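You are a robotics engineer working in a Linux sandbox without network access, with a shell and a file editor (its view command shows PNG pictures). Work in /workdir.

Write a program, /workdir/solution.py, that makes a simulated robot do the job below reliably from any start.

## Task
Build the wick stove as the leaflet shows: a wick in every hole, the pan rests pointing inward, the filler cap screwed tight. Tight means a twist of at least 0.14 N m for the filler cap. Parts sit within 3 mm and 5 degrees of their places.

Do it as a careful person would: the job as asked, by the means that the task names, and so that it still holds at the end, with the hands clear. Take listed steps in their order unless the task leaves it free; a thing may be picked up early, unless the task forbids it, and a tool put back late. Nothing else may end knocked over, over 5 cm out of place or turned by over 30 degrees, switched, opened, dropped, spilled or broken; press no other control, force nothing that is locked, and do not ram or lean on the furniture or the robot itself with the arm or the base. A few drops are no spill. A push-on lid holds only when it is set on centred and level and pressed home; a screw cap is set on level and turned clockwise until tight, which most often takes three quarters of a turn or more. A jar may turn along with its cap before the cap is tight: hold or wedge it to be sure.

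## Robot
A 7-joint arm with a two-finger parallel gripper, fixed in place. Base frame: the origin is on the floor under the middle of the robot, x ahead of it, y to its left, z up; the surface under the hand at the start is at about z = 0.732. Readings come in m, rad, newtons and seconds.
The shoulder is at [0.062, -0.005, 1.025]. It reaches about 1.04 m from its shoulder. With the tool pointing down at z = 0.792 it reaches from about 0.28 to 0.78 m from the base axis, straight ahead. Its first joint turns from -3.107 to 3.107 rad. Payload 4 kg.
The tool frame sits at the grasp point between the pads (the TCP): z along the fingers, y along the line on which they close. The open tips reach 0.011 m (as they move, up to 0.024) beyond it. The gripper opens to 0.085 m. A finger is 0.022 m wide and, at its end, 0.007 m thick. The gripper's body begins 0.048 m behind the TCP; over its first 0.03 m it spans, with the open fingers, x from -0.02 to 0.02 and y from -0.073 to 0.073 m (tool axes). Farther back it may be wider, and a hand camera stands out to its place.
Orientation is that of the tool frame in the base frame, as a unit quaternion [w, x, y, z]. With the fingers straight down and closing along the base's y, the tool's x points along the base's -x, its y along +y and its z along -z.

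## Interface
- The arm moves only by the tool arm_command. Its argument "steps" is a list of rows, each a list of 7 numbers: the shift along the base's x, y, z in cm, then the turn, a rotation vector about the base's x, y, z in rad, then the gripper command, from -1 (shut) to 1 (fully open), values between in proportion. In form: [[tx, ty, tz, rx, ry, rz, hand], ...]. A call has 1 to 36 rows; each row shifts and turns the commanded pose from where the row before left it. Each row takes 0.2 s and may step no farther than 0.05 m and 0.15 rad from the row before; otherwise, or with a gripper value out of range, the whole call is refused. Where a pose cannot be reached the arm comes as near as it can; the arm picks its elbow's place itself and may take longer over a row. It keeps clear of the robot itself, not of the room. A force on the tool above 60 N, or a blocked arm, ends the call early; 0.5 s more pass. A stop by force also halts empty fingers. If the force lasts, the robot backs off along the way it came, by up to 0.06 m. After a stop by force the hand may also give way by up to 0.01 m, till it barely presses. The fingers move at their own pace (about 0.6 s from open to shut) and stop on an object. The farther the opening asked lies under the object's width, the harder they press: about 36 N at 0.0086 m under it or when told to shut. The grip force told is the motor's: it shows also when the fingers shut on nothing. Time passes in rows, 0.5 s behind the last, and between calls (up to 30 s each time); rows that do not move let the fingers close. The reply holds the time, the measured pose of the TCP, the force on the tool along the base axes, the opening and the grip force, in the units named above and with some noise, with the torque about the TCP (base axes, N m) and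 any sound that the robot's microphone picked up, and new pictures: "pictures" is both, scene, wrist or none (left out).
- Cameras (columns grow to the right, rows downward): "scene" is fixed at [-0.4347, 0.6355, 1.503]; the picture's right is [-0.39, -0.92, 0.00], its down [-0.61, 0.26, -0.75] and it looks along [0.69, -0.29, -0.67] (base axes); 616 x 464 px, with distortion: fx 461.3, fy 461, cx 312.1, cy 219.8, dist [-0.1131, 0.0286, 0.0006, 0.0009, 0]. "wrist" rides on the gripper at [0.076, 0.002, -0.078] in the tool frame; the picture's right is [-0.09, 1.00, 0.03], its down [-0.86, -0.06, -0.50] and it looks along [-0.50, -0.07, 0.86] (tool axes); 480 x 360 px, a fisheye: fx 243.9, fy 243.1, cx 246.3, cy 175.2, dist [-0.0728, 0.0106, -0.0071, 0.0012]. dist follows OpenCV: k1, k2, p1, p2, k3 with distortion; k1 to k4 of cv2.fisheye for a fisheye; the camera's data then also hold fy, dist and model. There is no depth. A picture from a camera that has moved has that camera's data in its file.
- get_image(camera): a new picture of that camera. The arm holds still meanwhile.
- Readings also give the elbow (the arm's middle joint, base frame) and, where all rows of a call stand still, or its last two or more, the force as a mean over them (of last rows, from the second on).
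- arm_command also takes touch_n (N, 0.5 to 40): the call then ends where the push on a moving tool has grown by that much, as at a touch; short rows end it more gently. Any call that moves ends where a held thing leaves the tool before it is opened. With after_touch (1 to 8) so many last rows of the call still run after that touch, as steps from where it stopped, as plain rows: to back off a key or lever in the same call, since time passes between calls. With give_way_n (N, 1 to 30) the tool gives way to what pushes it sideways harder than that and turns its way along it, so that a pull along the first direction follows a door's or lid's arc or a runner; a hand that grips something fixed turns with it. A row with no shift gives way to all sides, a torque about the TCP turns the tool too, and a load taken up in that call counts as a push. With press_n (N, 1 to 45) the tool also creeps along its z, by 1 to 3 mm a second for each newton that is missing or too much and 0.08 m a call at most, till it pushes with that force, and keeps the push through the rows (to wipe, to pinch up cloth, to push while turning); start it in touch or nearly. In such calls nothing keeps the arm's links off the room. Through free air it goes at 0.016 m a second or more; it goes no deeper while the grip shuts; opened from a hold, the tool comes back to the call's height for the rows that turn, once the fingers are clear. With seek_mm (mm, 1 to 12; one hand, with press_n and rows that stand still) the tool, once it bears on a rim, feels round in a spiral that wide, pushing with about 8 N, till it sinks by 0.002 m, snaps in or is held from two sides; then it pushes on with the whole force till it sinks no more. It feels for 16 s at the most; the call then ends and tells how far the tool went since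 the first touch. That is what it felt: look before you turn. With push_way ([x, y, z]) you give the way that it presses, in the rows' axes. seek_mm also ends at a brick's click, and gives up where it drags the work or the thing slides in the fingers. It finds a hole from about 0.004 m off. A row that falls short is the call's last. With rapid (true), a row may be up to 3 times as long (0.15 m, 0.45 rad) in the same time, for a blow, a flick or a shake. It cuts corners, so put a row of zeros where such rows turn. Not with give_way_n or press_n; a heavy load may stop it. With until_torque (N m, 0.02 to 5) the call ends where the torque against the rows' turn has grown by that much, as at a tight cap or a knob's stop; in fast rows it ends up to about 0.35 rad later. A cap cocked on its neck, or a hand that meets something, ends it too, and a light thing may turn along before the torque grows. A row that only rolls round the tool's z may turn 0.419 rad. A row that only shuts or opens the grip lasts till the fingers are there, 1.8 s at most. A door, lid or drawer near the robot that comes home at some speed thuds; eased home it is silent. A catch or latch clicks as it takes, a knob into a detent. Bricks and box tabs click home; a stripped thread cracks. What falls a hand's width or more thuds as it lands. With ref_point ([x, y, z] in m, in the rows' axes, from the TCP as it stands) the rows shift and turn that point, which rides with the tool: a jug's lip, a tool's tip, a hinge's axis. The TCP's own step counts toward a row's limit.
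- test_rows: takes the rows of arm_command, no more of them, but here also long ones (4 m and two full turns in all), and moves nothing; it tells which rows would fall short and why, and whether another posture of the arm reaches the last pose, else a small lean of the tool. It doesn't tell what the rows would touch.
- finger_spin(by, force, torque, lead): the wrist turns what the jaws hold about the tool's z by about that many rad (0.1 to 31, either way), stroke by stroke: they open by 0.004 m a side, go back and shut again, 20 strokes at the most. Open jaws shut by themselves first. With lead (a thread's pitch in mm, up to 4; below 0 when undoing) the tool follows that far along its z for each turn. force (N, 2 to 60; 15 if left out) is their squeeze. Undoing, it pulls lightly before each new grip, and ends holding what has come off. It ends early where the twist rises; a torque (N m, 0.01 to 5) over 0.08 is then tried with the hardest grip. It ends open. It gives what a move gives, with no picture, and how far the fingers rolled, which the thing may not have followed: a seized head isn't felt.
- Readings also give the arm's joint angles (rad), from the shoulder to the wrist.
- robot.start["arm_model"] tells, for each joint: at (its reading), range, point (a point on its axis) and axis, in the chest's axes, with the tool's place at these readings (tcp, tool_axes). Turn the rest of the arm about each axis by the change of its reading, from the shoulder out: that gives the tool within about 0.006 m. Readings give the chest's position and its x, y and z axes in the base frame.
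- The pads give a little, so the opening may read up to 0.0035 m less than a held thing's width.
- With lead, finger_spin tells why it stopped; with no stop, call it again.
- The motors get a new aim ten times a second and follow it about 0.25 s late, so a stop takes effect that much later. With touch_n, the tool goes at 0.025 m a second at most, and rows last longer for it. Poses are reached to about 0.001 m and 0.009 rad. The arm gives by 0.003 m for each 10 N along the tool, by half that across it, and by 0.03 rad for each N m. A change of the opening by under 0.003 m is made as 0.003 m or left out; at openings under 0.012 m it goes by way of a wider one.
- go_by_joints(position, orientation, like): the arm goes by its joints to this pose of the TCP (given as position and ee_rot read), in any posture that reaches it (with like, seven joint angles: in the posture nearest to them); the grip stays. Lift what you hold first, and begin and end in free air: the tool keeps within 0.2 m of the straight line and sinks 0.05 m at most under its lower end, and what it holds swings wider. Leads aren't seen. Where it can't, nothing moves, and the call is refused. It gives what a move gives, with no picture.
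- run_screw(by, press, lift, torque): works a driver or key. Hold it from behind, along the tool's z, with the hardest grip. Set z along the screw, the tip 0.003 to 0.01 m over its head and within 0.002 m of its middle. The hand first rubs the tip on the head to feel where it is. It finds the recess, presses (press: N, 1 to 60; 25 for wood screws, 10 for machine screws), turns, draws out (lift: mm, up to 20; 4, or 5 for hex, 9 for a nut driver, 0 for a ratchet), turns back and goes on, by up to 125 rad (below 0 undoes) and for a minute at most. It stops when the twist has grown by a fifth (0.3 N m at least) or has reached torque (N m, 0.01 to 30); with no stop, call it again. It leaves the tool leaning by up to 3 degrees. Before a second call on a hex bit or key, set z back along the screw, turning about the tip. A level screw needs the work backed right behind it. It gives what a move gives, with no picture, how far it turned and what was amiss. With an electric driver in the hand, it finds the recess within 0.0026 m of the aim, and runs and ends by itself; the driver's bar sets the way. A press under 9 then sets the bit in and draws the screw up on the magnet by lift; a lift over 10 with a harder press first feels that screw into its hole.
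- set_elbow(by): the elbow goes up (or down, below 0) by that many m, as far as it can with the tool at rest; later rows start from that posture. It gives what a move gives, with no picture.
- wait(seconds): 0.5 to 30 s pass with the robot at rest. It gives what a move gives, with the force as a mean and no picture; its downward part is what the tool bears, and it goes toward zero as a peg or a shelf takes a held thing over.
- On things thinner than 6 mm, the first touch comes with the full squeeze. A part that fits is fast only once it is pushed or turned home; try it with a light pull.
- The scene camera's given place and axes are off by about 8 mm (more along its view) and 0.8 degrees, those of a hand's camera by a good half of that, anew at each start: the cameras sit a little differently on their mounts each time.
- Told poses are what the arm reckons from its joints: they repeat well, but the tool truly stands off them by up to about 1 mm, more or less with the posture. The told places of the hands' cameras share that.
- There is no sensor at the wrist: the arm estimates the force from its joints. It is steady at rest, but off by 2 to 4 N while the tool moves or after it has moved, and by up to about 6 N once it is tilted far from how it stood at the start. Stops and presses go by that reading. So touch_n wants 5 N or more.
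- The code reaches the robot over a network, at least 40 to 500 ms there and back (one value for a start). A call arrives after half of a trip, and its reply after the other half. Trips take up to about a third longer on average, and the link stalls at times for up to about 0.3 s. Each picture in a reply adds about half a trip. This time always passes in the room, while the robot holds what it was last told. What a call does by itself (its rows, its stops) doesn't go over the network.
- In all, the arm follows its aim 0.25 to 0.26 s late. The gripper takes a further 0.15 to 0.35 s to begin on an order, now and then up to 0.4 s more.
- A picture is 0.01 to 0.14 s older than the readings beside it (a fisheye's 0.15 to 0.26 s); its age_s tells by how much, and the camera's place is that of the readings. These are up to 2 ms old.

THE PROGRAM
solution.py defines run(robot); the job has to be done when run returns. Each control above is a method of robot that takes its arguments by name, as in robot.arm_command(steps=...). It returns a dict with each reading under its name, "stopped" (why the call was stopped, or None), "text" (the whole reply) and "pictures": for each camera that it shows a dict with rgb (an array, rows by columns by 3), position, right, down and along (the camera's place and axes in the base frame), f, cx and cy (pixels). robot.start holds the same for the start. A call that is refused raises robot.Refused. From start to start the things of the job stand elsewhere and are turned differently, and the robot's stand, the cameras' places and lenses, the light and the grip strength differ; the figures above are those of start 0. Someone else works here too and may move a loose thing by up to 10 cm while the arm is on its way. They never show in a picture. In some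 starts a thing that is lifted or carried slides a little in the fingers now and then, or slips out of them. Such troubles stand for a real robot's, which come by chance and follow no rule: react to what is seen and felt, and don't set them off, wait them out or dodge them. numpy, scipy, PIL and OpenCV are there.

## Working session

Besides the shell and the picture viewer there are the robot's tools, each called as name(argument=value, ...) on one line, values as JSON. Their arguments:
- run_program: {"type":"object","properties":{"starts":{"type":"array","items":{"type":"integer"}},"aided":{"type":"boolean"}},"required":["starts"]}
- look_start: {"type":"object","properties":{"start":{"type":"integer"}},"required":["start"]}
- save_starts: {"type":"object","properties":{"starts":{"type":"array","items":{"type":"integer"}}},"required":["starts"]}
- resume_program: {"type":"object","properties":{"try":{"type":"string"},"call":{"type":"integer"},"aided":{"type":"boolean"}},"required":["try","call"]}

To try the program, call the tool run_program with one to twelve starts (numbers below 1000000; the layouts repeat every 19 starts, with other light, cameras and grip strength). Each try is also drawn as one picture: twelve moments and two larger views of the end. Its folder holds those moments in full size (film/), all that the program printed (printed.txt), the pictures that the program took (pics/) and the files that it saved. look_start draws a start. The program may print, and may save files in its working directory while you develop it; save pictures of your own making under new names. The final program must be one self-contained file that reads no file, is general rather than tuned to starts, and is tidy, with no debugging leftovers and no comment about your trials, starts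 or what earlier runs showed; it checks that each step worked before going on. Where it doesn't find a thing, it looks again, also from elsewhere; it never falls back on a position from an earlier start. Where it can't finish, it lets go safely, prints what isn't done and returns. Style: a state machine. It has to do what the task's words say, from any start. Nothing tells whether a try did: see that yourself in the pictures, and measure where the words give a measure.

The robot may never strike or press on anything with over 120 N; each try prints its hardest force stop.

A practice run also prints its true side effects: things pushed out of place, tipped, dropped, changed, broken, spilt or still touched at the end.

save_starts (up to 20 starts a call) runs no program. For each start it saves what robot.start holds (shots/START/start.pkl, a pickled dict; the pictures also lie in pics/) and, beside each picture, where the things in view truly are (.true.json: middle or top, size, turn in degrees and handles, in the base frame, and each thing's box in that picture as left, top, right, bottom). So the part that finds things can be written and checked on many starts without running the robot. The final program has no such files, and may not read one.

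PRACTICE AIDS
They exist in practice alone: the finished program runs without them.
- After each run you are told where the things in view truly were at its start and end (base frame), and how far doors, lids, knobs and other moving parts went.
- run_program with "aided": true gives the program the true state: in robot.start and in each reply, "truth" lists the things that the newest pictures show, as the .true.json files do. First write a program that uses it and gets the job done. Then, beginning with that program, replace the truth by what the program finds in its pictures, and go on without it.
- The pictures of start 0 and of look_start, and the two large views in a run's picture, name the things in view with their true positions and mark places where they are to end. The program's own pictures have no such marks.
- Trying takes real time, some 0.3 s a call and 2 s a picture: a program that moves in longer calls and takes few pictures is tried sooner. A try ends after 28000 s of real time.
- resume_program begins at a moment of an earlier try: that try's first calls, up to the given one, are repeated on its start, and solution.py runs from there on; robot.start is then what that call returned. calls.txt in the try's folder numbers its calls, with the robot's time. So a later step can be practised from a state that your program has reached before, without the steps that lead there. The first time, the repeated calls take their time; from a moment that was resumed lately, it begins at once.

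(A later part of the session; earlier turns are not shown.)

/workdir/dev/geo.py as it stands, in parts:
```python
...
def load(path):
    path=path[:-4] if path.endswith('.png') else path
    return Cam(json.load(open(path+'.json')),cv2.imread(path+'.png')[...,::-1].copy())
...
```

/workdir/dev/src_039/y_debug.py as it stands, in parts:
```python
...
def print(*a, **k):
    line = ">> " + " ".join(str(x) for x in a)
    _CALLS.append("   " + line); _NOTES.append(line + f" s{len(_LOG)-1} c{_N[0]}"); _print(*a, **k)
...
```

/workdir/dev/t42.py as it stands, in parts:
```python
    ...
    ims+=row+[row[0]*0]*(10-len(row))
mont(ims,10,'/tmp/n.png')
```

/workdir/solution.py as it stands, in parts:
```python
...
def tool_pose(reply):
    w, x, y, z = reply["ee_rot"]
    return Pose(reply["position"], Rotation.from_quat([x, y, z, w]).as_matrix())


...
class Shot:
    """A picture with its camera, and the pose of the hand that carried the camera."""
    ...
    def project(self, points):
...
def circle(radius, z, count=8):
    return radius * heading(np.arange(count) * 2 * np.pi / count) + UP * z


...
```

run_program(starts=[312,313,314,315,316,317,318,319,320,321,322,323])

```text
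start 312: the program ran to its end; ended at 976 s after 574 calls; force stops 0; side effects: none; picture: runs/039_start312/film.png
truly, at the start (base frame, m): stove tank middle [0.482, 0.46, 0.77], turned -27.0 degrees; stove wick middle [0.131, 0.539, 0.765], turned -89.0 degrees; stove wick middle [0.169, 0.527, 0.765], turned 59.0 degrees; stove wick middle [0.207, 0.515, 0.765], turned -39.0 degrees; stove wick middle [0.245, 0.503, 0.765], turned -36.0 degrees; stove wick middle [0.145, 0.581, 0.765], turned 71.0 degrees; stove wick middle [0.183, 0.569, 0.765], turned -83.0 degrees; stove wick middle [0.221, 0.557, 0.765], turned 171.0 degrees; stove wick middle [0.259, 0.545, 0.765], turned -29.0 degrees; wide flame sleeve middle [0.353, 0.646, 0.772], turned 107.0 degrees; narrow flame sleeve middle [0.259, 0.726, 0.775], turned -157.0 degrees; wind shield middle [0.756, 0.325, 0.777], turned 31.0 degrees; flame spreader middle [0.388, 0.306, 0.742], turned 17.0 degrees; pan rest middle [0.546, 0.206, 0.807], turned -119.0 degrees; pan rest middle [0.594, 0.179, 0.807], turned -119.0 degrees; pan rest middle [0.642, 0.152, 0.807], turned -119.0 degrees
truly, at the end (base frame, m): stove tank middle [0.486, 0.46, 0.77], turned -29.0 degrees; stove wick middle [0.468, 0.429, 0.801], turned -108.0 degrees; stove wick middle [0.451, 0.451, 0.801], turned 101.0 degrees; stove wick middle [0.504, 0.493, 0.801], turned 140.0 degrees; wide flame sleeve middle [0.487, 0.46, 0.832], turned 48.0 degrees; narrow flame sleeve middle [0.486, 0.461, 0.845], turned 173.0 degrees; wind shield middle [0.486, 0.461, 0.829], turned 50.0 degrees; flame spreader middle [0.486, 0.462, 0.894], turned 18.0 degrees; pan rest middle [0.414, 0.459, 0.853], turned -179.0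 degrees; pan rest middle [0.524, 0.397, 0.853], turned -59.0 degrees; pan rest middle [0.522, 0.525, 0.853], turned 61.0 degrees; filler cap middle [0.439, 0.378, 0.792], turned 31.0 degrees; wick block middle [0.195, 0.542, 0.747], turned -18.0 degrees; leaflet middle [0.604, 0.712, 0.862], turned -39.0 degrees
The stove is built.

start 313: the program ran to its end; ended at 1038 s after 553 calls; force stops 0; side effects: none; picture: runs/039_start313/film.png
truly, at the start (base frame, m): stove tank middle [0.435, 0.497, 0.776], turned -31.0 degrees; stove wick middle [0.095, 0.556, 0.771], turned 61.0 degrees; stove wick middle [0.13, 0.537, 0.771], turned -169.0 degrees; stove wick middle [0.165, 0.518, 0.771], turned -34.0 degrees; stove wick middle [0.2, 0.498, 0.771], turned 103.0 degrees; stove wick middle [0.117, 0.595, 0.771], turned -151.0 degrees; stove wick middle [0.152, 0.575, 0.771], turned -10.0 degrees; stove wick middle [0.187, 0.556, 0.771], turned -47.0 degrees; stove wick middle [0.222, 0.537, 0.771], turned -147.0 degrees; wide flame sleeve middle [0.297, 0.679, 0.778], turned 59.0 degrees; narrow flame sleeve middle [0.192, 0.815, 0.781], turned 0.0 degrees; wind shield middle [0.459, 0.188, 0.783], turned 71.0 degrees; flame spreader middle [0.213, 0.4, 0.748], turned 115.0 degrees; pan rest middle [0.559, 0.254, 0.813], turned -58.0 degrees; pan rest middle [0.606, 0.283, 0.813], turned -58.0 degrees; pan rest middle [0.653, 0.312, 0.813], turned -58.0 degrees
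truly, at the end (base frame, m): stove tank middle [0.435, 0.498, 0.776], turned -30.0 degrees; stove wick middle [0.417, 0.466, 0.807], turned 58.0 degrees; stove wick middle [0.4, 0.489, 0.807], turned -137.0 degrees; stove wick middle [0.426, 0.533, 0.807], turned -168.0 degrees; stove wick middle [0.454, 0.529, 0.807], turned -147.0 degrees; wide flame sleeve middle [0.434, 0.498, 0.838], turned 88.0 degrees; narrow flame sleeve middle [0.435, 0.497, 0.851], turned -16.0 degrees; wind shield middle [0.436, 0.497, 0.835], turned 118.0 degrees; flame spreader middle [0.435, 0.497, 0.9], turned 100.0 degrees; pan rest middle [0.361, 0.498, 0.859], turned 180.0 degrees; pan rest middle [0.472, 0.56, 0.859], turned 60.0 degrees; pan rest middle [0.471, 0.433, 0.859], turned -60.0 degrees; filler cap middle [0.387, 0.416, 0.798], turned -47.0 degrees; wick block middle [0.158, 0.546, 0.753], turned -29.0 degrees; leaflet middle [0.652, 0.667, 0.868], turned -49.0 degrees
wind shield, pick: the part is not in the fingers
The stove is built.

start 314: the program ran to its end; ended at 1072 s after 587 calls; force stops 0; side effects: none; picture: runs/039_start314/film.png
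truly, at the start (base frame, m): stove tank middle [0.391, 0.393, 0.772], turned -31.0 degrees; stove wick middle [0.005, 0.47, 0.767], turned 103.0 degrees; stove wick middle [0.04, 0.45, 0.767], turned -156.0 degrees; stove wick middle [0.075, 0.43, 0.767], turned 158.0 degrees; stove wick middle [0.11, 0.41, 0.767], turned 105.0 degrees; stove wick middle [0.027, 0.508, 0.767], turned 131.0 degrees; stove wick middle [0.062, 0.488, 0.767], turned 178.0 degrees; stove wick middle [0.097, 0.468, 0.767], turned 81.0 degrees; stove wick middle [0.132, 0.449, 0.767], turned -44.0 degrees; wide flame sleeve middle [0.474, 0.118, 0.774], turned 146.0 degrees; narrow flame sleeve middle [0.138, 0.629, 0.777], turned -62.0 degrees; wind shield middle [0.22, 0.544, 0.779], turned -15.0 degrees; flame spreader middle [0.199, 0.332, 0.744], turned 159.0 degrees; pan rest middle [0.67, 0.234, 0.809], turned 117.0 degrees; pan rest middle [0.621, 0.21, 0.809], turned 117.0 degrees; pan rest middle [0.572, 0.185, 0.809], turned 117.0 degrees
truly, at the end (base frame, m): stove tank middle [0.392, 0.393, 0.772], turned -31.0 degrees; stove wick middle [0.357, 0.384, 0.803], turned 146.0 degrees; stove wick middle [0.361, 0.412, 0.803], turned 102.0 degrees; wide flame sleeve middle [0.392, 0.393, 0.834], turned 174.0 degrees; narrow flame sleeve middle [0.392, 0.393, 0.847], turned -123.0 degrees; wind shield middle [0.392, 0.394, 0.831], turned -31.0 degrees; flame spreader middle [0.392, 0.392, 0.896], turned 127.0 degrees; pan rest middle [0.429, 0.455, 0.855], turned 59.0 degrees; pan rest middle [0.428, 0.328, 0.855], turned -61.0 degrees; pan rest middle [0.319, 0.394, 0.855], turned 179.0 degrees; filler cap middle [0.343, 0.312, 0.794], turned 163.0 degrees; leaflet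 middle [0.508, 0.7, 0.865], turned -47.0 degrees; slotted block middle [0.611, 0.23, 0.748], turned -153.0 degrees
The stove is built.

start 315: the program ran to its end; ended at 1100 s after 571 calls; force stops 0; side effects: none; picture: runs/039_start315/film.png
truly, at the start (base frame, m): stove tank middle [0.442, 0.394, 0.773], turned 119.0 degrees; stove wick middle [0.078, 0.574, 0.768], turned 68.0 degrees; stove wick middle [0.113, 0.556, 0.768], turned 37.0 degrees; stove wick middle [0.149, 0.537, 0.768], turned -45.0 degrees; stove wick middle [0.184, 0.518, 0.768], turned -29.0 degrees; stove wick middle [0.099, 0.613, 0.768], turned -163.0 degrees; stove wick middle [0.134, 0.595, 0.768], turned -156.0 degrees; stove wick middle [0.169, 0.576, 0.768], turned -42.0 degrees; stove wick middle [0.205, 0.557, 0.768], turned 129.0 degrees; wide flame sleeve middle [0.625, 0.212, 0.775], turned -46.0 degrees; narrow flame sleeve middle [0.248, 0.682, 0.778], turned 121.0 degrees; wind shield middle [0.342, 0.594, 0.78], turned -75.0 degrees; flame spreader middle [0.218, 0.338, 0.745], turned -136.0 degrees; pan rest middle [0.416, 0.183, 0.81], turned -135.0 degrees; pan rest middle [0.455, 0.144, 0.81], turned -135.0 degrees; pan rest middle [0.494, 0.104, 0.81], turned -135.0 degrees
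truly, at the end (base frame, m): stove tank middle [0.441, 0.394, 0.773], turned 119.0 degrees; stove wick middle [0.424, 0.426, 0.804], turned -65.0 degrees; stove wick middle [0.452, 0.429, 0.804], turned -31.0 degrees; stove wick middle [0.432, 0.359, 0.804], turned -28.0 degrees; wide flame sleeve middle [0.441, 0.395, 0.835], turned -17.0 degrees; narrow flame sleeve middle [0.442, 0.394, 0.848], turned 60.0 degrees; wind shield middle [0.442, 0.393, 0.832], turned -96.0 degrees; flame spreader middle [0.441, 0.394, 0.897], turned -152.0 degrees; pan rest middle [0.377, 0.359, 0.856], turned -151.0 degrees; pan rest middle [0.503, 0.356, 0.856], turned -31.0 degrees; pan rest middle [0.443, 0.466, 0.856], turned 89.0 degrees; filler cap middle [0.525, 0.44, 0.795], turned 151.0 degrees; slotted block middle [0.439, 0.127, 0.749], turned -46.0 degrees; leaflet middle [0.584, 0.638, 0.865], turned -44.0 degrees; wick block middle [0.141, 0.565, 0.75], turned -28.0 degrees
wind shield, pick: the part is not in the fingers
The stove is built.

start 316: the program ran to its end; ended at 949 s after 557 calls; force stops 0; side effects: none; picture: runs/039_start316/film.png
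truly, at the start (base frame, m): stove tank middle [0.446, 0.323, 0.766], turned -46.0 degrees; stove wick middle [0.21, 0.512, 0.761], turned 152.0 degrees; stove wick middle [0.234, 0.48, 0.761], turned 170.0 degrees; stove wick middle [0.258, 0.448, 0.761], turned -146.0 degrees; stove wick middle [0.282, 0.416, 0.761], turned 25.0 degrees; stove wick middle [0.246, 0.539, 0.761], turned -131.0 degrees; stove wick middle [0.27, 0.507, 0.761], turned 59.0 degrees; stove wick middle [0.294, 0.475, 0.761], turned 160.0 degrees; stove wick middle [0.318, 0.443, 0.761], turned -139.0 degrees; wide flame sleeve middle [0.359, 0.571, 0.769], turned -64.0 degrees; narrow flame sleeve middle [0.13, 0.436, 0.771], turned -172.0 degrees; wind shield middle [0.638, 0.124, 0.774], turned -1.0 degrees; flame spreader middle [0.265, 0.317, 0.739], turned 140.0 degrees; pan rest middle [0.523, 0.016, 0.803], turned -124.0 degrees; pan rest middle [0.569, -0.015, 0.803], turned -124.0 degrees; pan rest middle [0.614, -0.046, 0.803], turned -124.0 degrees
truly, at the end (base frame, m): stove tank middle [0.446, 0.323, 0.766], turned -46.0 degrees; stove wick middle [0.41, 0.324, 0.797], turned -118.0 degrees; stove wick middle [0.483, 0.322, 0.797], turned 159.0 degrees; wide flame sleeve middle [0.447, 0.323, 0.829], turned -80.0 degrees; narrow flame sleeve middle [0.447, 0.323, 0.841], turned 157.0 degrees; wind shield middle [0.447, 0.324, 0.826], turned 28.0 degrees; flame spreader middle [0.447, 0.324, 0.891], turned 139.0 degrees; pan rest middle [0.464, 0.252, 0.85], turned -76.0 degrees; pan rest middle [0.377, 0.344, 0.85], turned 163.0 degrees; pan rest middle [0.499, 0.373, 0.849], turned 44.0 degrees; filler cap middle [0.378, 0.258, 0.789], turned 51.0 degrees; leaflet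 middle [0.699, 0.513, 0.859], turned -51.0 degrees; wick block middle [0.264, 0.477, 0.743], turned -53.0 degrees
The stove is built.

start 317: the program ran to its end; ended at 916 s after 555 calls; force stops 0; side effects: none; picture: runs/039_start317/film.png
truly, at the start (base frame, m): stove tank middle [0.356, 0.429, 0.771], turned -28.0 degrees; stove wick middle [0.053, 0.541, 0.766], turned 155.0 degrees; stove wick middle [0.075, 0.508, 0.766], turned -132.0 degrees; stove wick middle [0.097, 0.474, 0.766], turned -41.0 degrees; stove wick middle [0.118, 0.441, 0.766], turned -31.0 degrees; stove wick middle [0.09, 0.565, 0.766], turned -172.0 degrees; stove wick middle [0.112, 0.532, 0.766], turned -113.0 degrees; stove wick middle [0.134, 0.498, 0.766], turned -162.0 degrees; stove wick middle [0.155, 0.464, 0.766], turned 91.0 degrees; wide flame sleeve middle [0.322, 0.667, 0.774], turned -148.0 degrees; narrow flame sleeve middle [0.113, 0.693, 0.776], turned -173.0 degrees; wind shield middle [0.415, 0.181, 0.779], turned -99.0 degrees; flame spreader middle [0.195, 0.554, 0.744], turned 27.0 degrees; pan rest middle [0.608, 0.211, 0.808], turned 40.0 degrees; pan rest middle [0.572, 0.253, 0.808], turned 40.0 degrees; pan rest middle [0.537, 0.295, 0.808], turned 40.0 degrees
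truly, at the end (base frame, m): stove tank middle [0.356, 0.431, 0.771], turned -28.0 degrees; stove wick middle [0.325, 0.448, 0.802], turned 126.0 degrees; stove wick middle [0.322, 0.421, 0.802], turned -152.0 degrees; stove wick middle [0.391, 0.441, 0.802], turned 156.0 degrees; wide flame sleeve middle [0.356, 0.431, 0.834], turned 138.0 degrees; narrow flame sleeve middle [0.356, 0.431, 0.846], turned 159.0 degrees; wind shield middle [0.356, 0.43, 0.831], turned -66.0 degrees; flame spreader middle [0.357, 0.431, 0.896], turned 30.0 degrees; pan rest middle [0.282, 0.428, 0.855], turned -178.0 degrees; pan rest middle [0.395, 0.368, 0.855], turned -58.0 degrees; pan rest middle [0.39, 0.495, 0.854], turned 62.0 degrees; filler cap middle [0.312, 0.347, 0.793], turned 4.0 degrees; leaflet middle [0.504, 0.758, 0.864], turned -40.0 degrees; slotted block middle [0.59, 0.268, 0.747], turned 130.0 degrees; wick block middle [0.104, 0.503, 0.748], turned -57.0 degrees
The stove is built.

start 318: the program ran to its end; ended at 936 s after 509 calls; force stops 0; side effects: none; picture: runs/039_start318/film.png
truly, at the start (base frame, m): stove tank middle [0.317, 0.481, 0.768], turned -57.0 degrees; stove wick middle [-0.063, 0.546, 0.763], turned 49.0 degrees; stove wick middle [-0.028, 0.526, 0.763], turned 177.0 degrees; stove wick middle [0.006, 0.505, 0.763], turned 54.0 degrees; stove wick middle [0.04, 0.484, 0.763], turned -51.0 degrees; stove wick middle [-0.04, 0.584, 0.763], turned -3.0 degrees; stove wick middle [-0.006, 0.563, 0.763], turned -153.0 degrees; stove wick middle [0.028, 0.543, 0.763], turned -57.0 degrees; stove wick middle [0.063, 0.522, 0.763], turned -66.0 degrees; wide flame sleeve middle [0.105, 0.624, 0.77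], turned 118.0 degrees; narrow flame sleeve middle [0.201, 0.774, 0.773], turned -162.0 degrees; wind shield middle [0.377, 0.213, 0.775], turned -138.0 degrees; flame spreader middle [0.136, 0.395, 0.74], turned -61.0 degrees; pan rest middle [0.595, 0.273, 0.805], turned 21.0 degrees; pan rest middle [0.575, 0.324, 0.805], turned 21.0 degrees; pan rest middle [0.555, 0.375, 0.805], turned 21.0 degrees
truly, at the end (base frame, m): stove tank middle [0.319, 0.482, 0.768], turned -57.0 degrees; stove wick middle [0.284, 0.489, 0.799], turned -30.0 degrees; wide flame sleeve middle [0.319, 0.482, 0.83], turned 93.0 degrees; narrow flame sleeve middle [0.318, 0.482, 0.843], turned -173.0 degrees; wind shield middle [0.318, 0.483, 0.827], turned -119.0 degrees; flame spreader middle [0.319, 0.482, 0.892], turned -72.0 degrees; pan rest middle [0.379, 0.521, 0.851], turned 34.0 degrees; pan rest middle [0.252, 0.515, 0.851], turned 153.0 degrees; pan rest middle [0.322, 0.407, 0.851], turned -87.0 degrees; filler cap middle [0.239, 0.43, 0.79], turned -3.0 degrees; leaflet middle [0.568, 0.673, 0.86], turned -41.0 degrees; slotted block middle [0.596, 0.332, 0.744], turned 111.0 degrees
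The stove is built.

start 319: the program ran to its end; ended at 952 s after 509 calls; force stops 0; side effects: none; picture: runs/039_start319/film.png
truly, at the start (base frame, m): stove tank middle [0.363, 0.471, 0.776], turned -48.0 degrees; stove wick middle [0.018, 0.504, 0.771], turned 111.0 degrees; stove wick middle [0.05, 0.479, 0.771], turned 169.0 degrees; stove wick middle [0.082, 0.455, 0.771], turned 62.0 degrees; stove wick middle [0.113, 0.431, 0.771], turned -57.0 degrees; stove wick middle [0.045, 0.539, 0.771], turned -115.0 degrees; stove wick middle [0.077, 0.514, 0.771], turned 75.0 degrees; stove wick middle [0.108, 0.49, 0.771], turned -4.0 degrees; stove wick middle [0.14, 0.466, 0.771], turned 100.0 degrees; wide flame sleeve middle [0.643, 0.332, 0.779], turned -69.0 degrees; narrow flame sleeve middle [0.041, 0.73, 0.781], turned -81.0 degrees; wind shield middle [0.491, 0.181, 0.784], turned 125.0 degrees; flame spreader middle [-0.01, 0.633, 0.749], turned 13.0 degrees; pan rest middle [0.332, 0.745, 0.813], turned 175.0 degrees; pan rest middle [0.327, 0.69, 0.813], turned 175.0 degrees; pan rest middle [0.322, 0.635, 0.813], turned 175.0 degrees
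truly, at the end (base frame, m): stove tank middle [0.365, 0.472, 0.776], turned -48.0 degrees; stove wick middle [0.329, 0.474, 0.807], turned -118.0 degrees; stove wick middle [0.341, 0.499, 0.807], turned -19.0 degrees; stove wick middle [0.388, 0.444, 0.807], turned 8.0 degrees; wide flame sleeve middle [0.364, 0.472, 0.839], turned -42.0 degrees; narrow flame sleeve middle [0.364, 0.472, 0.851], turned -115.0 degrees; wind shield middle [0.365, 0.471, 0.836], turned 168.0 degrees; flame spreader middle [0.365, 0.472, 0.901], turned -21.0 degrees; pan rest middle [0.295, 0.495, 0.86], turned 162.0 degrees; pan rest middle [0.42, 0.521, 0.86], turned 42.0 degrees; pan rest middle [0.379, 0.4, 0.86], turned -78.0 degrees; filler cap middle [0.293, 0.409, 0.799], turned -52.0 degrees; leaflet middle [0.623, 0.613, 0.869], turned -33.0 degrees; small palm oil bottle middle [0.622, 0.147, 0.794], turned -69.0 degrees; slotted block middle [0.304, 0.691, 0.752], turned -95.0 degrees
The stove is built.

start 320: the program ran to its end; ended at 962 s after 554 calls; force stops 0; side effects: none; picture: runs/039_start320/film.png
truly, at the start (base frame, m): stove tank middle [0.5, 0.35, 0.771], turned -37.0 degrees; stove wick middle [0.148, 0.507, 0.766], turned 149.0 degrees; stove wick middle [0.168, 0.473, 0.766], turned 138.0 degrees; stove wick middle [0.189, 0.438, 0.766], turned 112.0 degrees; stove wick middle [0.209, 0.404, 0.766], turned 163.0 degrees; stove wick middle [0.186, 0.53, 0.766], turned -178.0 degrees; stove wick middle [0.206, 0.495, 0.766], turned -66.0 degrees; stove wick middle [0.227, 0.461, 0.766], turned 19.0 degrees; stove wick middle [0.247, 0.427, 0.766], turned 21.0 degrees; wide flame sleeve middle [0.732, 0.186, 0.774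], turned 16.0 degrees; narrow flame sleeve middle [0.267, 0.615, 0.776], turned -39.0 degrees; wind shield middle [0.38, 0.593, 0.779], turned -147.0 degrees; flame spreader middle [0.318, 0.315, 0.744], turned -53.0 degrees; pan rest middle [0.481, 0.116, 0.808], turned -94.0 degrees; pan rest middle [0.536, 0.112, 0.808], turned -94.0 degrees; pan rest middle [0.591, 0.108, 0.808], turned -94.0 degrees
truly, at the end (base frame, m): stove tank middle [0.5, 0.351, 0.771], turned -37.0 degrees; stove wick middle [0.536, 0.356, 0.802], turned 132.0 degrees; stove wick middle [0.464, 0.346, 0.802], turned -155.0 degrees; stove wick middle [0.471, 0.372, 0.802], turned -120.0 degrees; wide flame sleeve middle [0.499, 0.351, 0.834], turned 54.0 degrees; narrow flame sleeve middle [0.5, 0.35, 0.846], turned -16.0 degrees; wind shield middle [0.5, 0.35, 0.831], turned -170.0 degrees; flame spreader middle [0.5, 0.351, 0.896], turned -60.0 degrees; pan rest middle [0.528, 0.284, 0.854], turned -67.0 degrees; pan rest middle [0.426, 0.36, 0.855], turned 173.0 degrees; pan rest middle [0.544, 0.409, 0.854], turned 53.0 degrees; filler cap middle [0.443, 0.275, 0.793], turned 54.0 degrees; leaflet middle [0.683, 0.559, 0.864], turned -48.0 degrees
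The stove is built.

start 321: the program ran to its end; ended at 1013 s after 578 calls; force stops 0; side effects: none; picture: runs/039_start321/film.png
truly, at the start (base frame, m): stove tank middle [0.47, 0.5, 0.766], turned -44.0 degrees; stove wick middle [0.151, 0.602, 0.761], turned -70.0 degrees; stove wick middle [0.183, 0.579, 0.761], turned 167.0 degrees; stove wick middle [0.216, 0.557, 0.761], turned -69.0 degrees; stove wick middle [0.249, 0.534, 0.761], turned -13.0 degrees; stove wick middle [0.176, 0.638, 0.761], turned -62.0 degrees; stove wick middle [0.208, 0.616, 0.761], turned 163.0 degrees; stove wick middle [0.241, 0.593, 0.761], turned 105.0 degrees; stove wick middle [0.274, 0.57, 0.761], turned 63.0 degrees; wide flame sleeve middle [0.418, 0.702, 0.768], turned 146.0 degrees; narrow flame sleeve middle [0.285, 0.814, 0.771], turned 47.0 degrees; wind shield middle [0.751, 0.343, 0.773], turned 139.0 degrees; flame spreader middle [0.318, 0.435, 0.738], turned -46.0 degrees; pan rest middle [0.566, 0.258, 0.803], turned -116.0 degrees; pan rest middle [0.615, 0.233, 0.803], turned -116.0 degrees; pan rest middle [0.664, 0.209, 0.803], turned -116.0 degrees
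truly, at the end (base frame, m): stove tank middle [0.471, 0.501, 0.766], turned -44.0 degrees; stove wick middle [0.497, 0.476, 0.797], turned 92.0 degrees; stove wick middle [0.435, 0.501, 0.797], turned -46.0 degrees; stove wick middle [0.445, 0.527, 0.797], turned 75.0 degrees; stove wick middle [0.507, 0.502, 0.797], turned 4.0 degrees; wide flame sleeve middle [0.47, 0.502, 0.828], turned 116.0 degrees; narrow flame sleeve middle [0.471, 0.502, 0.841], turned 18.0 degrees; wind shield middle [0.471, 0.502, 0.825], turned 170.0 degrees; flame spreader middle [0.471, 0.502, 0.89], turned 179.0 degrees; pan rest middle [0.491, 0.43, 0.849], turned -75.0 degrees; pan rest middle [0.521, 0.553, 0.849], turned 46.0 degrees; pan rest middle [0.399, 0.52, 0.849], turned 166.0 degrees; filler cap middle [0.404, 0.433, 0.788], turned -16.0 degrees; slotted block middle [0.604, 0.213, 0.742], turned -26.0 degrees; leaflet middle [0.639, 0.724, 0.858], turned -46.0 degrees; small palm oil bottle middle [0.751, 0.188, 0.784], turned -4.0 degrees
wind shield, pick: the fingers met something on the way in
The stove is built.

start 322: the program ran to its end; ended at 1228 s after 597 calls; force stops 0; side effects: none; picture: runs/039_start322/film.png
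truly, at the start (base frame, m): stove tank middle [0.421, 0.434, 0.763], turned -155.0 degrees; stove wick middle [0.145, 0.543, 0.758], turned -91.0 degrees; stove wick middle [0.164, 0.507, 0.758], turned -135.0 degrees; stove wick middle [0.182, 0.472, 0.758], turned 25.0 degrees; stove wick middle [0.201, 0.437, 0.758], turned -69.0 degrees; stove wick middle [0.184, 0.563, 0.758], turned 109.0 degrees; stove wick middle [0.203, 0.528, 0.758], turned -50.0 degrees; stove wick middle [0.221, 0.492, 0.758], turned -34.0 degrees; stove wick middle [0.24, 0.457, 0.758], turned 154.0 degrees; wide flame sleeve middle [0.255, 0.748, 0.766], turned 14.0 degrees; narrow flame sleeve middle [0.356, 0.622, 0.768], turned -41.0 degrees; wind shield middle [0.607, 0.212, 0.771], turned -155.0 degrees; flame spreader middle [0.2, 0.323, 0.736], turned 24.0 degrees; pan rest middle [0.38, 0.182, 0.8], turned -128.0 degrees; pan rest middle [0.423, 0.148, 0.8], turned -127.0 degrees; pan rest middle [0.467, 0.114, 0.8], turned -128.0 degrees
truly, at the end (base frame, m): stove tank middle [0.421, 0.434, 0.763], turned -155.0 degrees; stove wick middle [0.454, 0.45, 0.794], turned -80.0 degrees; stove wick middle [0.434, 0.468, 0.794], turned 14.0 degrees; stove wick middle [0.389, 0.419, 0.794], turned 149.0 degrees; wide flame sleeve middle [0.422, 0.434, 0.826], turned -5.0 degrees; narrow flame sleeve middle [0.421, 0.433, 0.838], turned -46.0 degrees; wind shield middle [0.421, 0.434, 0.823], turned -127.0 degrees; flame spreader middle [0.422, 0.433, 0.888], turned 19.0 degrees; pan rest middle [0.349, 0.44, 0.846], turned 175.0 degrees; pan rest middle [0.451, 0.369, 0.846], turned -65.0 degrees; pan rest middle [0.463, 0.494, 0.847], turned 55.0 degrees; filler cap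 middle [0.381, 0.52, 0.786], turned 66.0 degrees; wick block middle [0.192, 0.5, 0.74], turned -62.0 degrees; leaflet middle [0.639, 0.59, 0.856], turned -54.0 degrees; slotted block middle [0.409, 0.129, 0.739], turned -38.0 degrees
wind shield, locate: the part is not where it was
The stove is built.

start 323: the program ran to its end; ended at 902 s after 503 calls; force stops 0; side effects: none; picture: runs/039_start323/film.png
truly, at the start (base frame, m): stove tank middle [0.403, 0.424, 0.772], turned 34.0 degrees; stove wick middle [0.112, 0.547, 0.767], turned 123.0 degrees; stove wick middle [0.136, 0.515, 0.767], turned -160.0 degrees; stove wick middle [0.16, 0.483, 0.767], turned -74.0 degrees; stove wick middle [0.184, 0.451, 0.767], turned 55.0 degrees; stove wick middle [0.147, 0.574, 0.767], turned 4.0 degrees; stove wick middle [0.171, 0.542, 0.767], turned 49.0 degrees; stove wick middle [0.195, 0.509, 0.767], turned 85.0 degrees; stove wick middle [0.219, 0.477, 0.767], turned -166.0 degrees; wide flame sleeve middle [0.702, 0.289, 0.775], turned -83.0 degrees; narrow flame sleeve middle [-0.032, 0.568, 0.777], turned 83.0 degrees; wind shield middle [0.25, 0.662, 0.78], turned 131.0 degrees; flame spreader middle [0.318, 0.2, 0.745], turned -34.0 degrees; pan rest middle [0.527, 0.282, 0.809], turned -176.0 degrees; pan rest middle [0.53, 0.227, 0.809], turned -176.0 degrees; pan rest middle [0.534, 0.172, 0.809], turned -176.0 degrees
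truly, at the end (base frame, m): stove tank middle [0.403, 0.424, 0.772], turned 34.0 degrees; stove wick middle [0.367, 0.43, 0.803], turned 97.0 degrees; stove wick middle [0.424, 0.394, 0.803], turned 89.0 degrees; stove wick middle [0.396, 0.389, 0.803], turned -82.0 degrees; stove wick middle [0.383, 0.454, 0.803], turned -1.0 degrees; stove wick middle [0.433, 0.444, 0.803], turned 169.0 degrees; wide flame sleeve middle [0.403, 0.425, 0.835], turned -35.0 degrees; narrow flame sleeve middle [0.404, 0.425, 0.847], turned 27.0 degrees; wind shield middle [0.404, 0.424, 0.832], turned 121.0 degrees; flame spreader middle [0.404, 0.424, 0.897], turned -30.0 degrees; pan rest middle [0.362, 0.484, 0.856], turned 124.0 degrees; pan rest middle [0.477, 0.43, 0.856], turned 4.0 degrees; pan rest middle [0.371, 0.358, 0.856], turned -115.0 degrees; filler cap middle [0.457, 0.346, 0.795], turned -78.0 degrees; slotted block middle [0.507, 0.226, 0.748], turned -86.0 degrees; wick block middle [0.166, 0.512, 0.749], turned -53.0 degrees
The stove is built.
```

```bash
cd /workdir; ls runs/039_start313 | head; ls runs/039_start313/pics | wc -l; cat runs/039_start313/printed.txt; head -3 runs/039_start313/calls.txt | cut -c1-300; ls runs/039_start313/pics | tail -4; ls runs/039_start313/film; ls dev/*.py | tr '\n' ' ' | sed 's/dev\///g'
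```

```text
calls.txt
film
film.png
pics
printed.txt
solution.py
222
wind shield, pick: the part is not in the fingers
The stove is built.
1 0.1 s get_image
2 2.4 s arm_command
3 3.3 s arm_command
601_wrist.json
601_wrist.png
604_wrist.json
604_wrist.png
00_0s.png
01_33s.png
02_54s.png
03_116s.png
04_184s.png
05_272s.png
06_339s.png
07_470s.png
08_647s.png
09_842s.png
10_934s.png
11_1038s.png
cal0.py e70.py e71.py e72.py e73.py e74.py e75.py ed.py explib.py geo.py gp.py meas1.py meas2.py meas3.py meas4.py mg.py mont.py scen_cap.py scen_drop.py scen_kin.py scen_probe.py scen_rests.py scen_scatter.py scen_sight.py scen_singles.py scen_small.py scen_tubes.py scen_unwind.py sd.py show.py sl.py t1.py t10.py t11.py t12.py t13.py t14.py t15.py t16.py t17.py t18.py t19.py t2.py t20.py t21.py t22.py t23.py t24.py t3.py t30.py t31.py t4.py t40.py t41.py t42.py t5.py t50.py t51.py t52.py t53.py t54.py t55.py t56.py t57.py t58.py t59.py t6.py t60.py t61.py t62.py t63.py t63a.py t64.py t65.py t66.py t67.py t68.py t69.py t7.py t70.py t71.py t72.py t73.py t74.py t74a.py t75.py t76.py t77.py t78.py t79.py t8.py t80.py t81.py t82.py t83.py t84.py t85.py t86.py t87.py t88.py t9.py util.py z_collect.py 
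```

View /workdir/runs/039_start313/film.png

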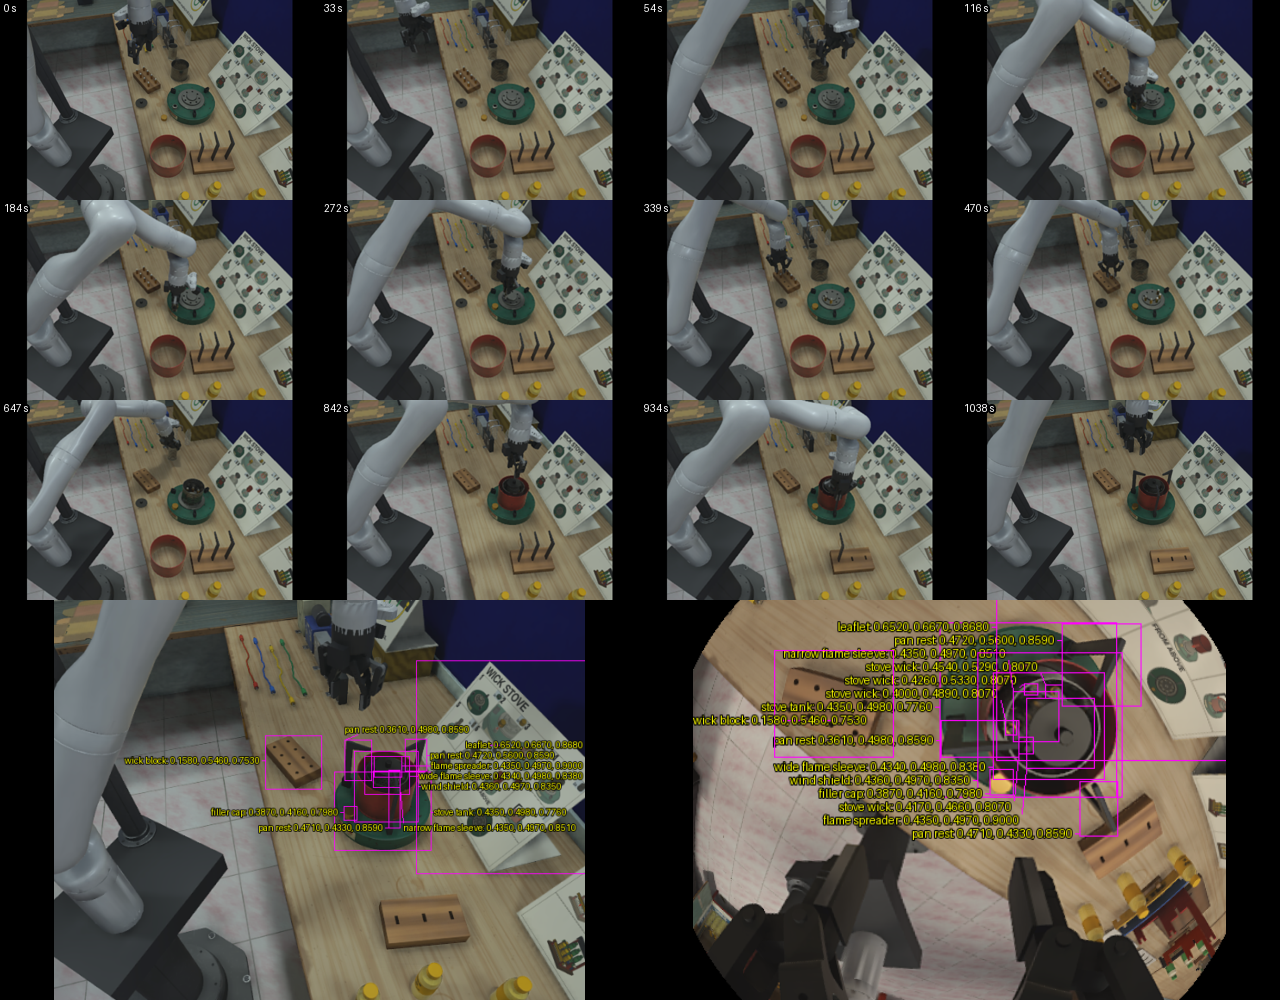

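```bash
cd /workdir && cat runs/039_start313/pics/601_wrist.json | cut -c1-500; cat > dev/t90.py <<'E'
import sys,glob,json,cv2,numpy as np
sys.path.insert(0,'/workdir')
from solution import *
S={313:(0.459,0.188,0.783),315:(0.342,0.594,0.78),321:(0.751,0.343,0.773),322:(0.607,0.212,0.771)}
rows=[]
for n,c in S.items():
    ims=[]
    for f in sorted(glob.glob(f'/workdir/runs/039_start{n}/pics/*_wrist.json')):
        j=json.load(open(f));p=np.array(j['position']);k=int(f.split('/')[-1][:3])
        if k>380 and np.hypot(*(p-c)[:2])<0.19 and p[2]<c[2]+0.21:
            im=cv2.imread(f[:-4]+'png');j['rgb']=im[...,::-1];s=Shot(j)
            for uv in s.project(np.array(c)+circle(0.0667,0.0475,40)): cv2.circle(im,tuple(int(x) for x in uv),1,(0,255,0),-1)
            cv2.putText(im,f'{n} #{k}',(5,20),0,0.6,(0,255,255),2);ims.append(im);print(n,k,p)
    ims=(ims+[np.zeros((360,480,3),np.uint8)]*3)[:3];rows.append(np.hstack(ims))
cv2.imwrite('/tmp/n.png',cv2.resize(np.vstack(rows),None,fx=0.8,fy=0.8,interpolation=cv2.INTER_AREA))
E
python3 dev/t90.py
```

```text
{"position": [0.4072, 0.4933, 1.1061], "right": [0.0648, -0.9978, -0.0087], "down": [-0.8974, -0.0621, 0.4369], "along": [-0.4364, -0.0206, -0.8995], "f": 259.1, "cx": 240.7, "cy": 178.3, "fy": 258.3, "dist": [-0.0797, 0.0233, -0.0081, 0.001], "model": "fisheye", "age_s": 0.207}
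313 414 [0.5547 0.1406 0.9692]
313 450 [0.5834 0.0716 0.9679]
315 441 [0.4385 0.6328 0.9688]
315 488 [0.4255 0.6503 0.9694]
321 436 [0.729  0.4232 0.9779]
322 440 [0.7072 0.1646 0.9592]
322 482 [0.7086 0.3252 0.96  ]
```

View /tmp/n.png

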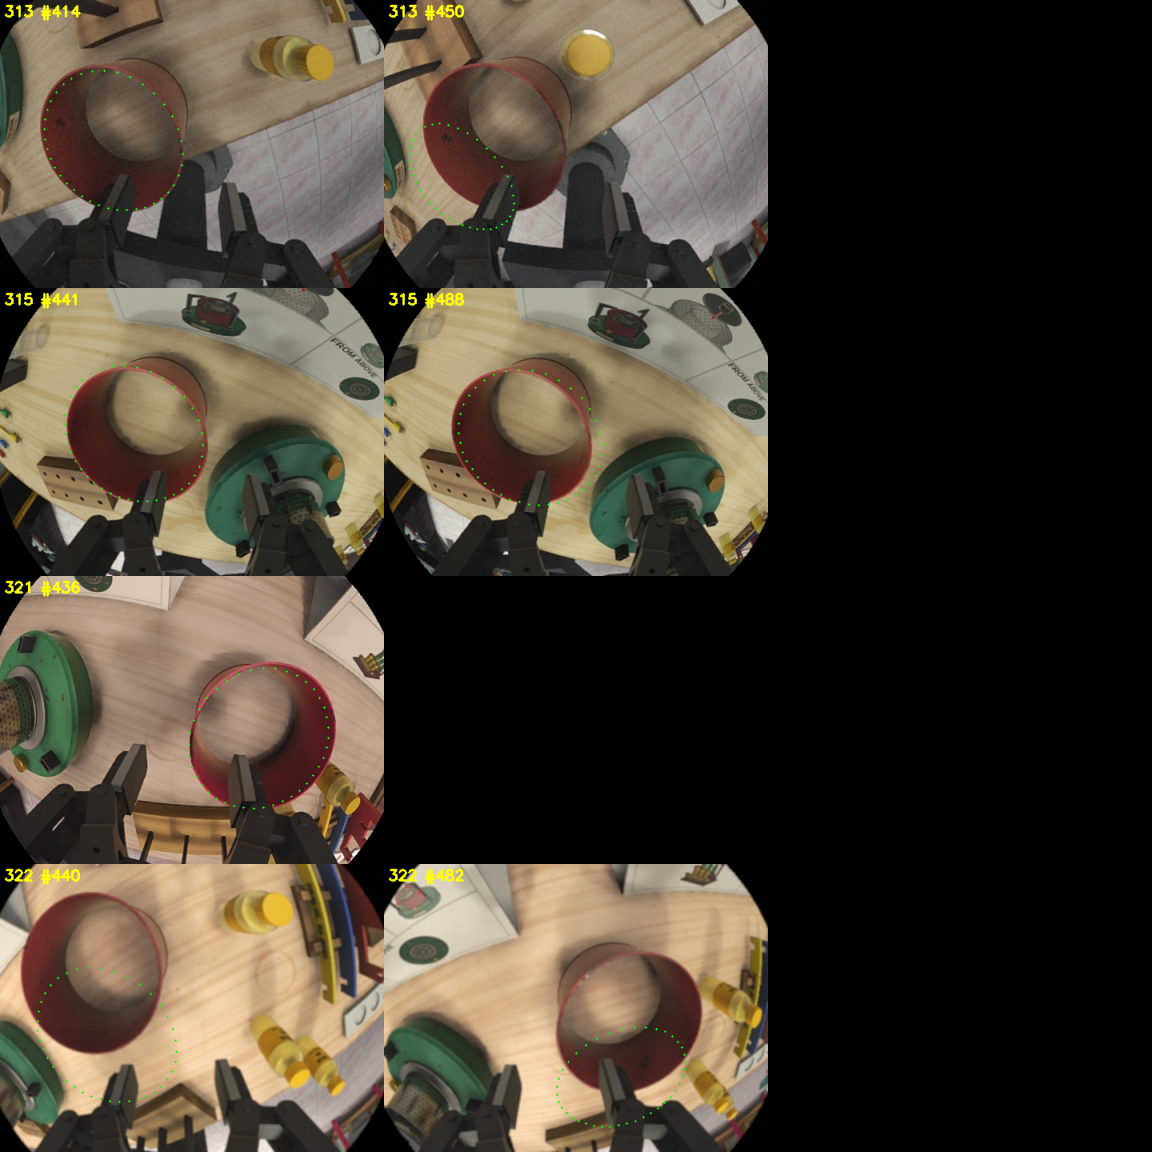

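```bash
cd /workdir && grep -h "pan rest.*inspect" runs/03[0-8]_*/notes.txt runs/02[0-9]_*/notes.txt 2>/dev/null | awk '{print}' > /tmp/ri.txt; wc -l /tmp/ri.txt; grep err /tmp/ri.txt | head -5; python3 - <<'E'
import re,numpy as np,glob
A=[];B=[]
for l in open('/tmp/ri.txt'):
    w=l.split();i=w.index('inspect');v=[float(x) for x in w[i+3:i+9]]
    if v[0]*v[1]<0.28: continue
    A.append(v)
    if 'err' in w:
        k=w.index('err');e=[float(x) for x in w[k+1:k+4]];t=w[k+5].split('/')
        B.append(v+e+[float(t[1])])
A=np.array(A);B=np.array(B)
print(len(A),'measured tilt pct',np.percentile(A[:,5],[25,50,75,90,95,100]).round(2),'offset',np.percentile(np.linalg.norm(A[:,2:5],axis=1),[25,50,75,90,95,100]).round(2))
print(len(B),'tilt err',np.std(B[:,5]-B[:,9]).round(2),np.mean(B[:,5]-B[:,9]).round(2),'true tilts',np.percentile(B[:,9],[25,50,75,90,95,100]))
for f in sorted(glob.glob('runs/0[23]*/notes.txt')):
    L=[l for l in open(f) if l.startswith('pan rest') and ' inspect ' in l]
    for a,b in zip(L,L[1:]):
        if a[:10]==b[:10]: print(f[5:18],a[:10],a.split()[8:12],'->',b.split()[8:12])
E
```

```text
84 /tmp/ri.txt
pan rest 1: inspect s282 c991 0.56 0.99 -0.25 -0.11 1.03 0.29 err -0.9 1.0 -0.2 tilt 0.3/1 yaw 0.5
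pan rest 3: inspect s314 c1084 0.56 0.99 -0.85 0.84 0.41 1.28 err -0.3 1.2 -0.9 tilt 1.3/2 yaw 0.6
pan rest 2: inspect s364 c1229 0.44 0.99 2.17 0.58 0.35 2.01 err -0.2 0.3 -1.1 tilt 2.0/2 yaw 1.1
pan rest 2: inspect s366 c1245 0.46 0.99 -0.07 -0.38 0.33 0.04 err -0.5 -0.3 -0.9 tilt 0.0/0 yaw 0.3Traceback (most recent call last):
  File "<stdin>", line 4, in <module>
ValueError: 'inspect' is not in list
```

```bash
cd /workdir && ls runs | cut -c1-3 | uniq -c | tr '\n' ' '; cat > dev/t91.py <<'E'
import re,numpy as np,glob,sys
A=[];B=[]
F=sorted(sum([glob.glob(p+'/notes.txt') for p in sys.argv[1:]],[]))
for f in F:
  for l in open(f):
    if not(l.startswith('pan rest') and ' inspect ' in l): continue
    w=l.split();i=w.index('inspect')
    try: v=[float(x) for x in w[i+3:i+9]]
    except: continue
    if len(v)<6 or v[0]*v[1]<0.28: continue
    A.append(v)
    if 'err' in w:
        k=w.index('err');e=[float(x) for x in w[k+1:k+4]];t=w[k+5].split('/')
        B.append(v+e+[float(t[1])])
A=np.array(A);B=np.array(B)
print(len(A),'measured tilt pct',np.percentile(A[:,5],[25,50,75,90,95,100]).round(2),'offset',np.percentile(np.linalg.norm(A[:,2:5],axis=1),[25,50,75,90,95,100]).round(2))
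if len(B):
  print(len(B),'tilt err',np.std(B[:,5]-B[:,9]).round(2),np.mean(B[:,5]-B[:,9]).round(2),'true tilts',np.percentile(B[:,9],[25,50,75,90,95,100]))
for f in F:
    L=[l for l in open(f) if l.startswith('pan rest') and ' inspect ' in l]
    for a,b in zip(L,L[1:]):
        if a[:10]==b[:10]: print(f[5:18],a[:10],a.split()[8:12],'->',b.split()[8:12])
E
python3 dev/t91.py 'runs/01[5-9]*' 'runs/0[23]*'
```

```text
      1 002       1 003       1 004       1 005       1 006       1 007       4 008       8 009       2 010      10 011      12 012       6 013      12 014       1 015       6 016       4 017      12 018       4 019       1 020      10 026       1 027       1 028       8 029       1 030       4 031       1 032       1 033       6 034      12 035       4 036       6 037       1 038      12 039 142 measured tilt pct [0.4  0.72 1.33 1.66 1.85 2.08] offset [0.71 1.29 1.9  2.81 3.19 4.77]
34 tilt err 0.76 -0.35 true tilts [0.   1.   2.   2.   2.35 3.  ]
016_start4/no pan rest 3 ['-0.61', '-0.55', '-2.20', '0.16'] -> ['0.16', '0.25', '-2.31', '0.53']
017_start8/no pan rest 1 ['1.19', '4.08', '-2.16', '0.45'] -> ['1.33', '3.74', '-1.15', '0.30']
018_start107/ pan rest 1 ['2.34', '-1.25', '-0.80', '1.77'] -> ['1.38', '0.47', '0.68', '0.43']
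018_start110/ pan rest 3 ['1.91', '-0.05', '-0.23', '0.47'] -> ['1.63', '-0.85', '0.26', '0.87']
019_start101/ pan rest 1 ['-2.37', '1.11', '0.23', '2.59'] -> ['-0.92', '1.58', '-0.55', '1.63']
019_start101/ pan rest 2 ['-1.98', '0.96', '-0.22', '1.98'] -> ['0.38', '-0.26', '0.33', '0.35']
019_start101/ pan rest 1 ['-1.64', '1.30', '0.32', '2.07'] -> ['0.45', '1.41', '-0.68', '1.45']
019_start101/ pan rest 3 ['1.64', '3.61', '-0.20', '3.80'] -> ['2.24', '4.22', '-0.20', '4.47']
019_start4/no pan rest 2 ['1.10', '0.03', '-0.06', '1.11'] -> ['3.35', '-1.00', '-0.01', '3.17']
026_start211/ pan rest 2 ['-1.23', '-1.59', '0.59', '1.71'] -> ['-0.59', '-0.36', '0.75', '0.59']
026_start211/ pan rest 1 ['0.65', '1.87', '0.34', '1.87'] -> ['-0.02', '-0.40', '0.14', '0.40']
026_start213/ pan rest 2 ['0.27', '-2.22', '-0.17', '2.08'] -> ['0.24', '-0.13', '-0.20', '0.25']
026_start243/ pan rest 3 ['0.40', '0.39', '0.21', '0.50'] -> ['0.54', '2.36', '-0.00', '2.28']
026_start270/ pan rest 2 ['-1.58', '-1.04', '0.27', '1.75'] -> ['-0.71', '-0.40', '0.44', '0.71']
035_start300/ pan rest 2 ['0.81', '-1.69', '0.21', '1.86'] -> ['0.66', '0.15', '0.10', '0.59']
035_start303/ pan rest 1 ['1.77', '-0.24', '0.08', '1.73'] -> ['-0.09', '0.20', '-0.36', '0.13']
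035_start309/ pan rest 3 ['0.92', '1.77', '0.52', '1.87'] -> ['1.01', '-0.21', '0.63', '0.96']
035_start310/ pan rest 3 ['1.76', '0.22', '0.43', '1.86'] -> ['-0.14', '-0.20', '0.11', '0.12']
035_start311/ pan rest 1 ['0.75', '1.82', '0.22', '1.72'] -> ['0.24', '-0.58', '-0.53', '0.63']
037_start305/ pan rest 2 ['2.17', '0.58', '0.35', '2.01'] -> ['-0.07', '-0.38', '0.33', '0.04']
```

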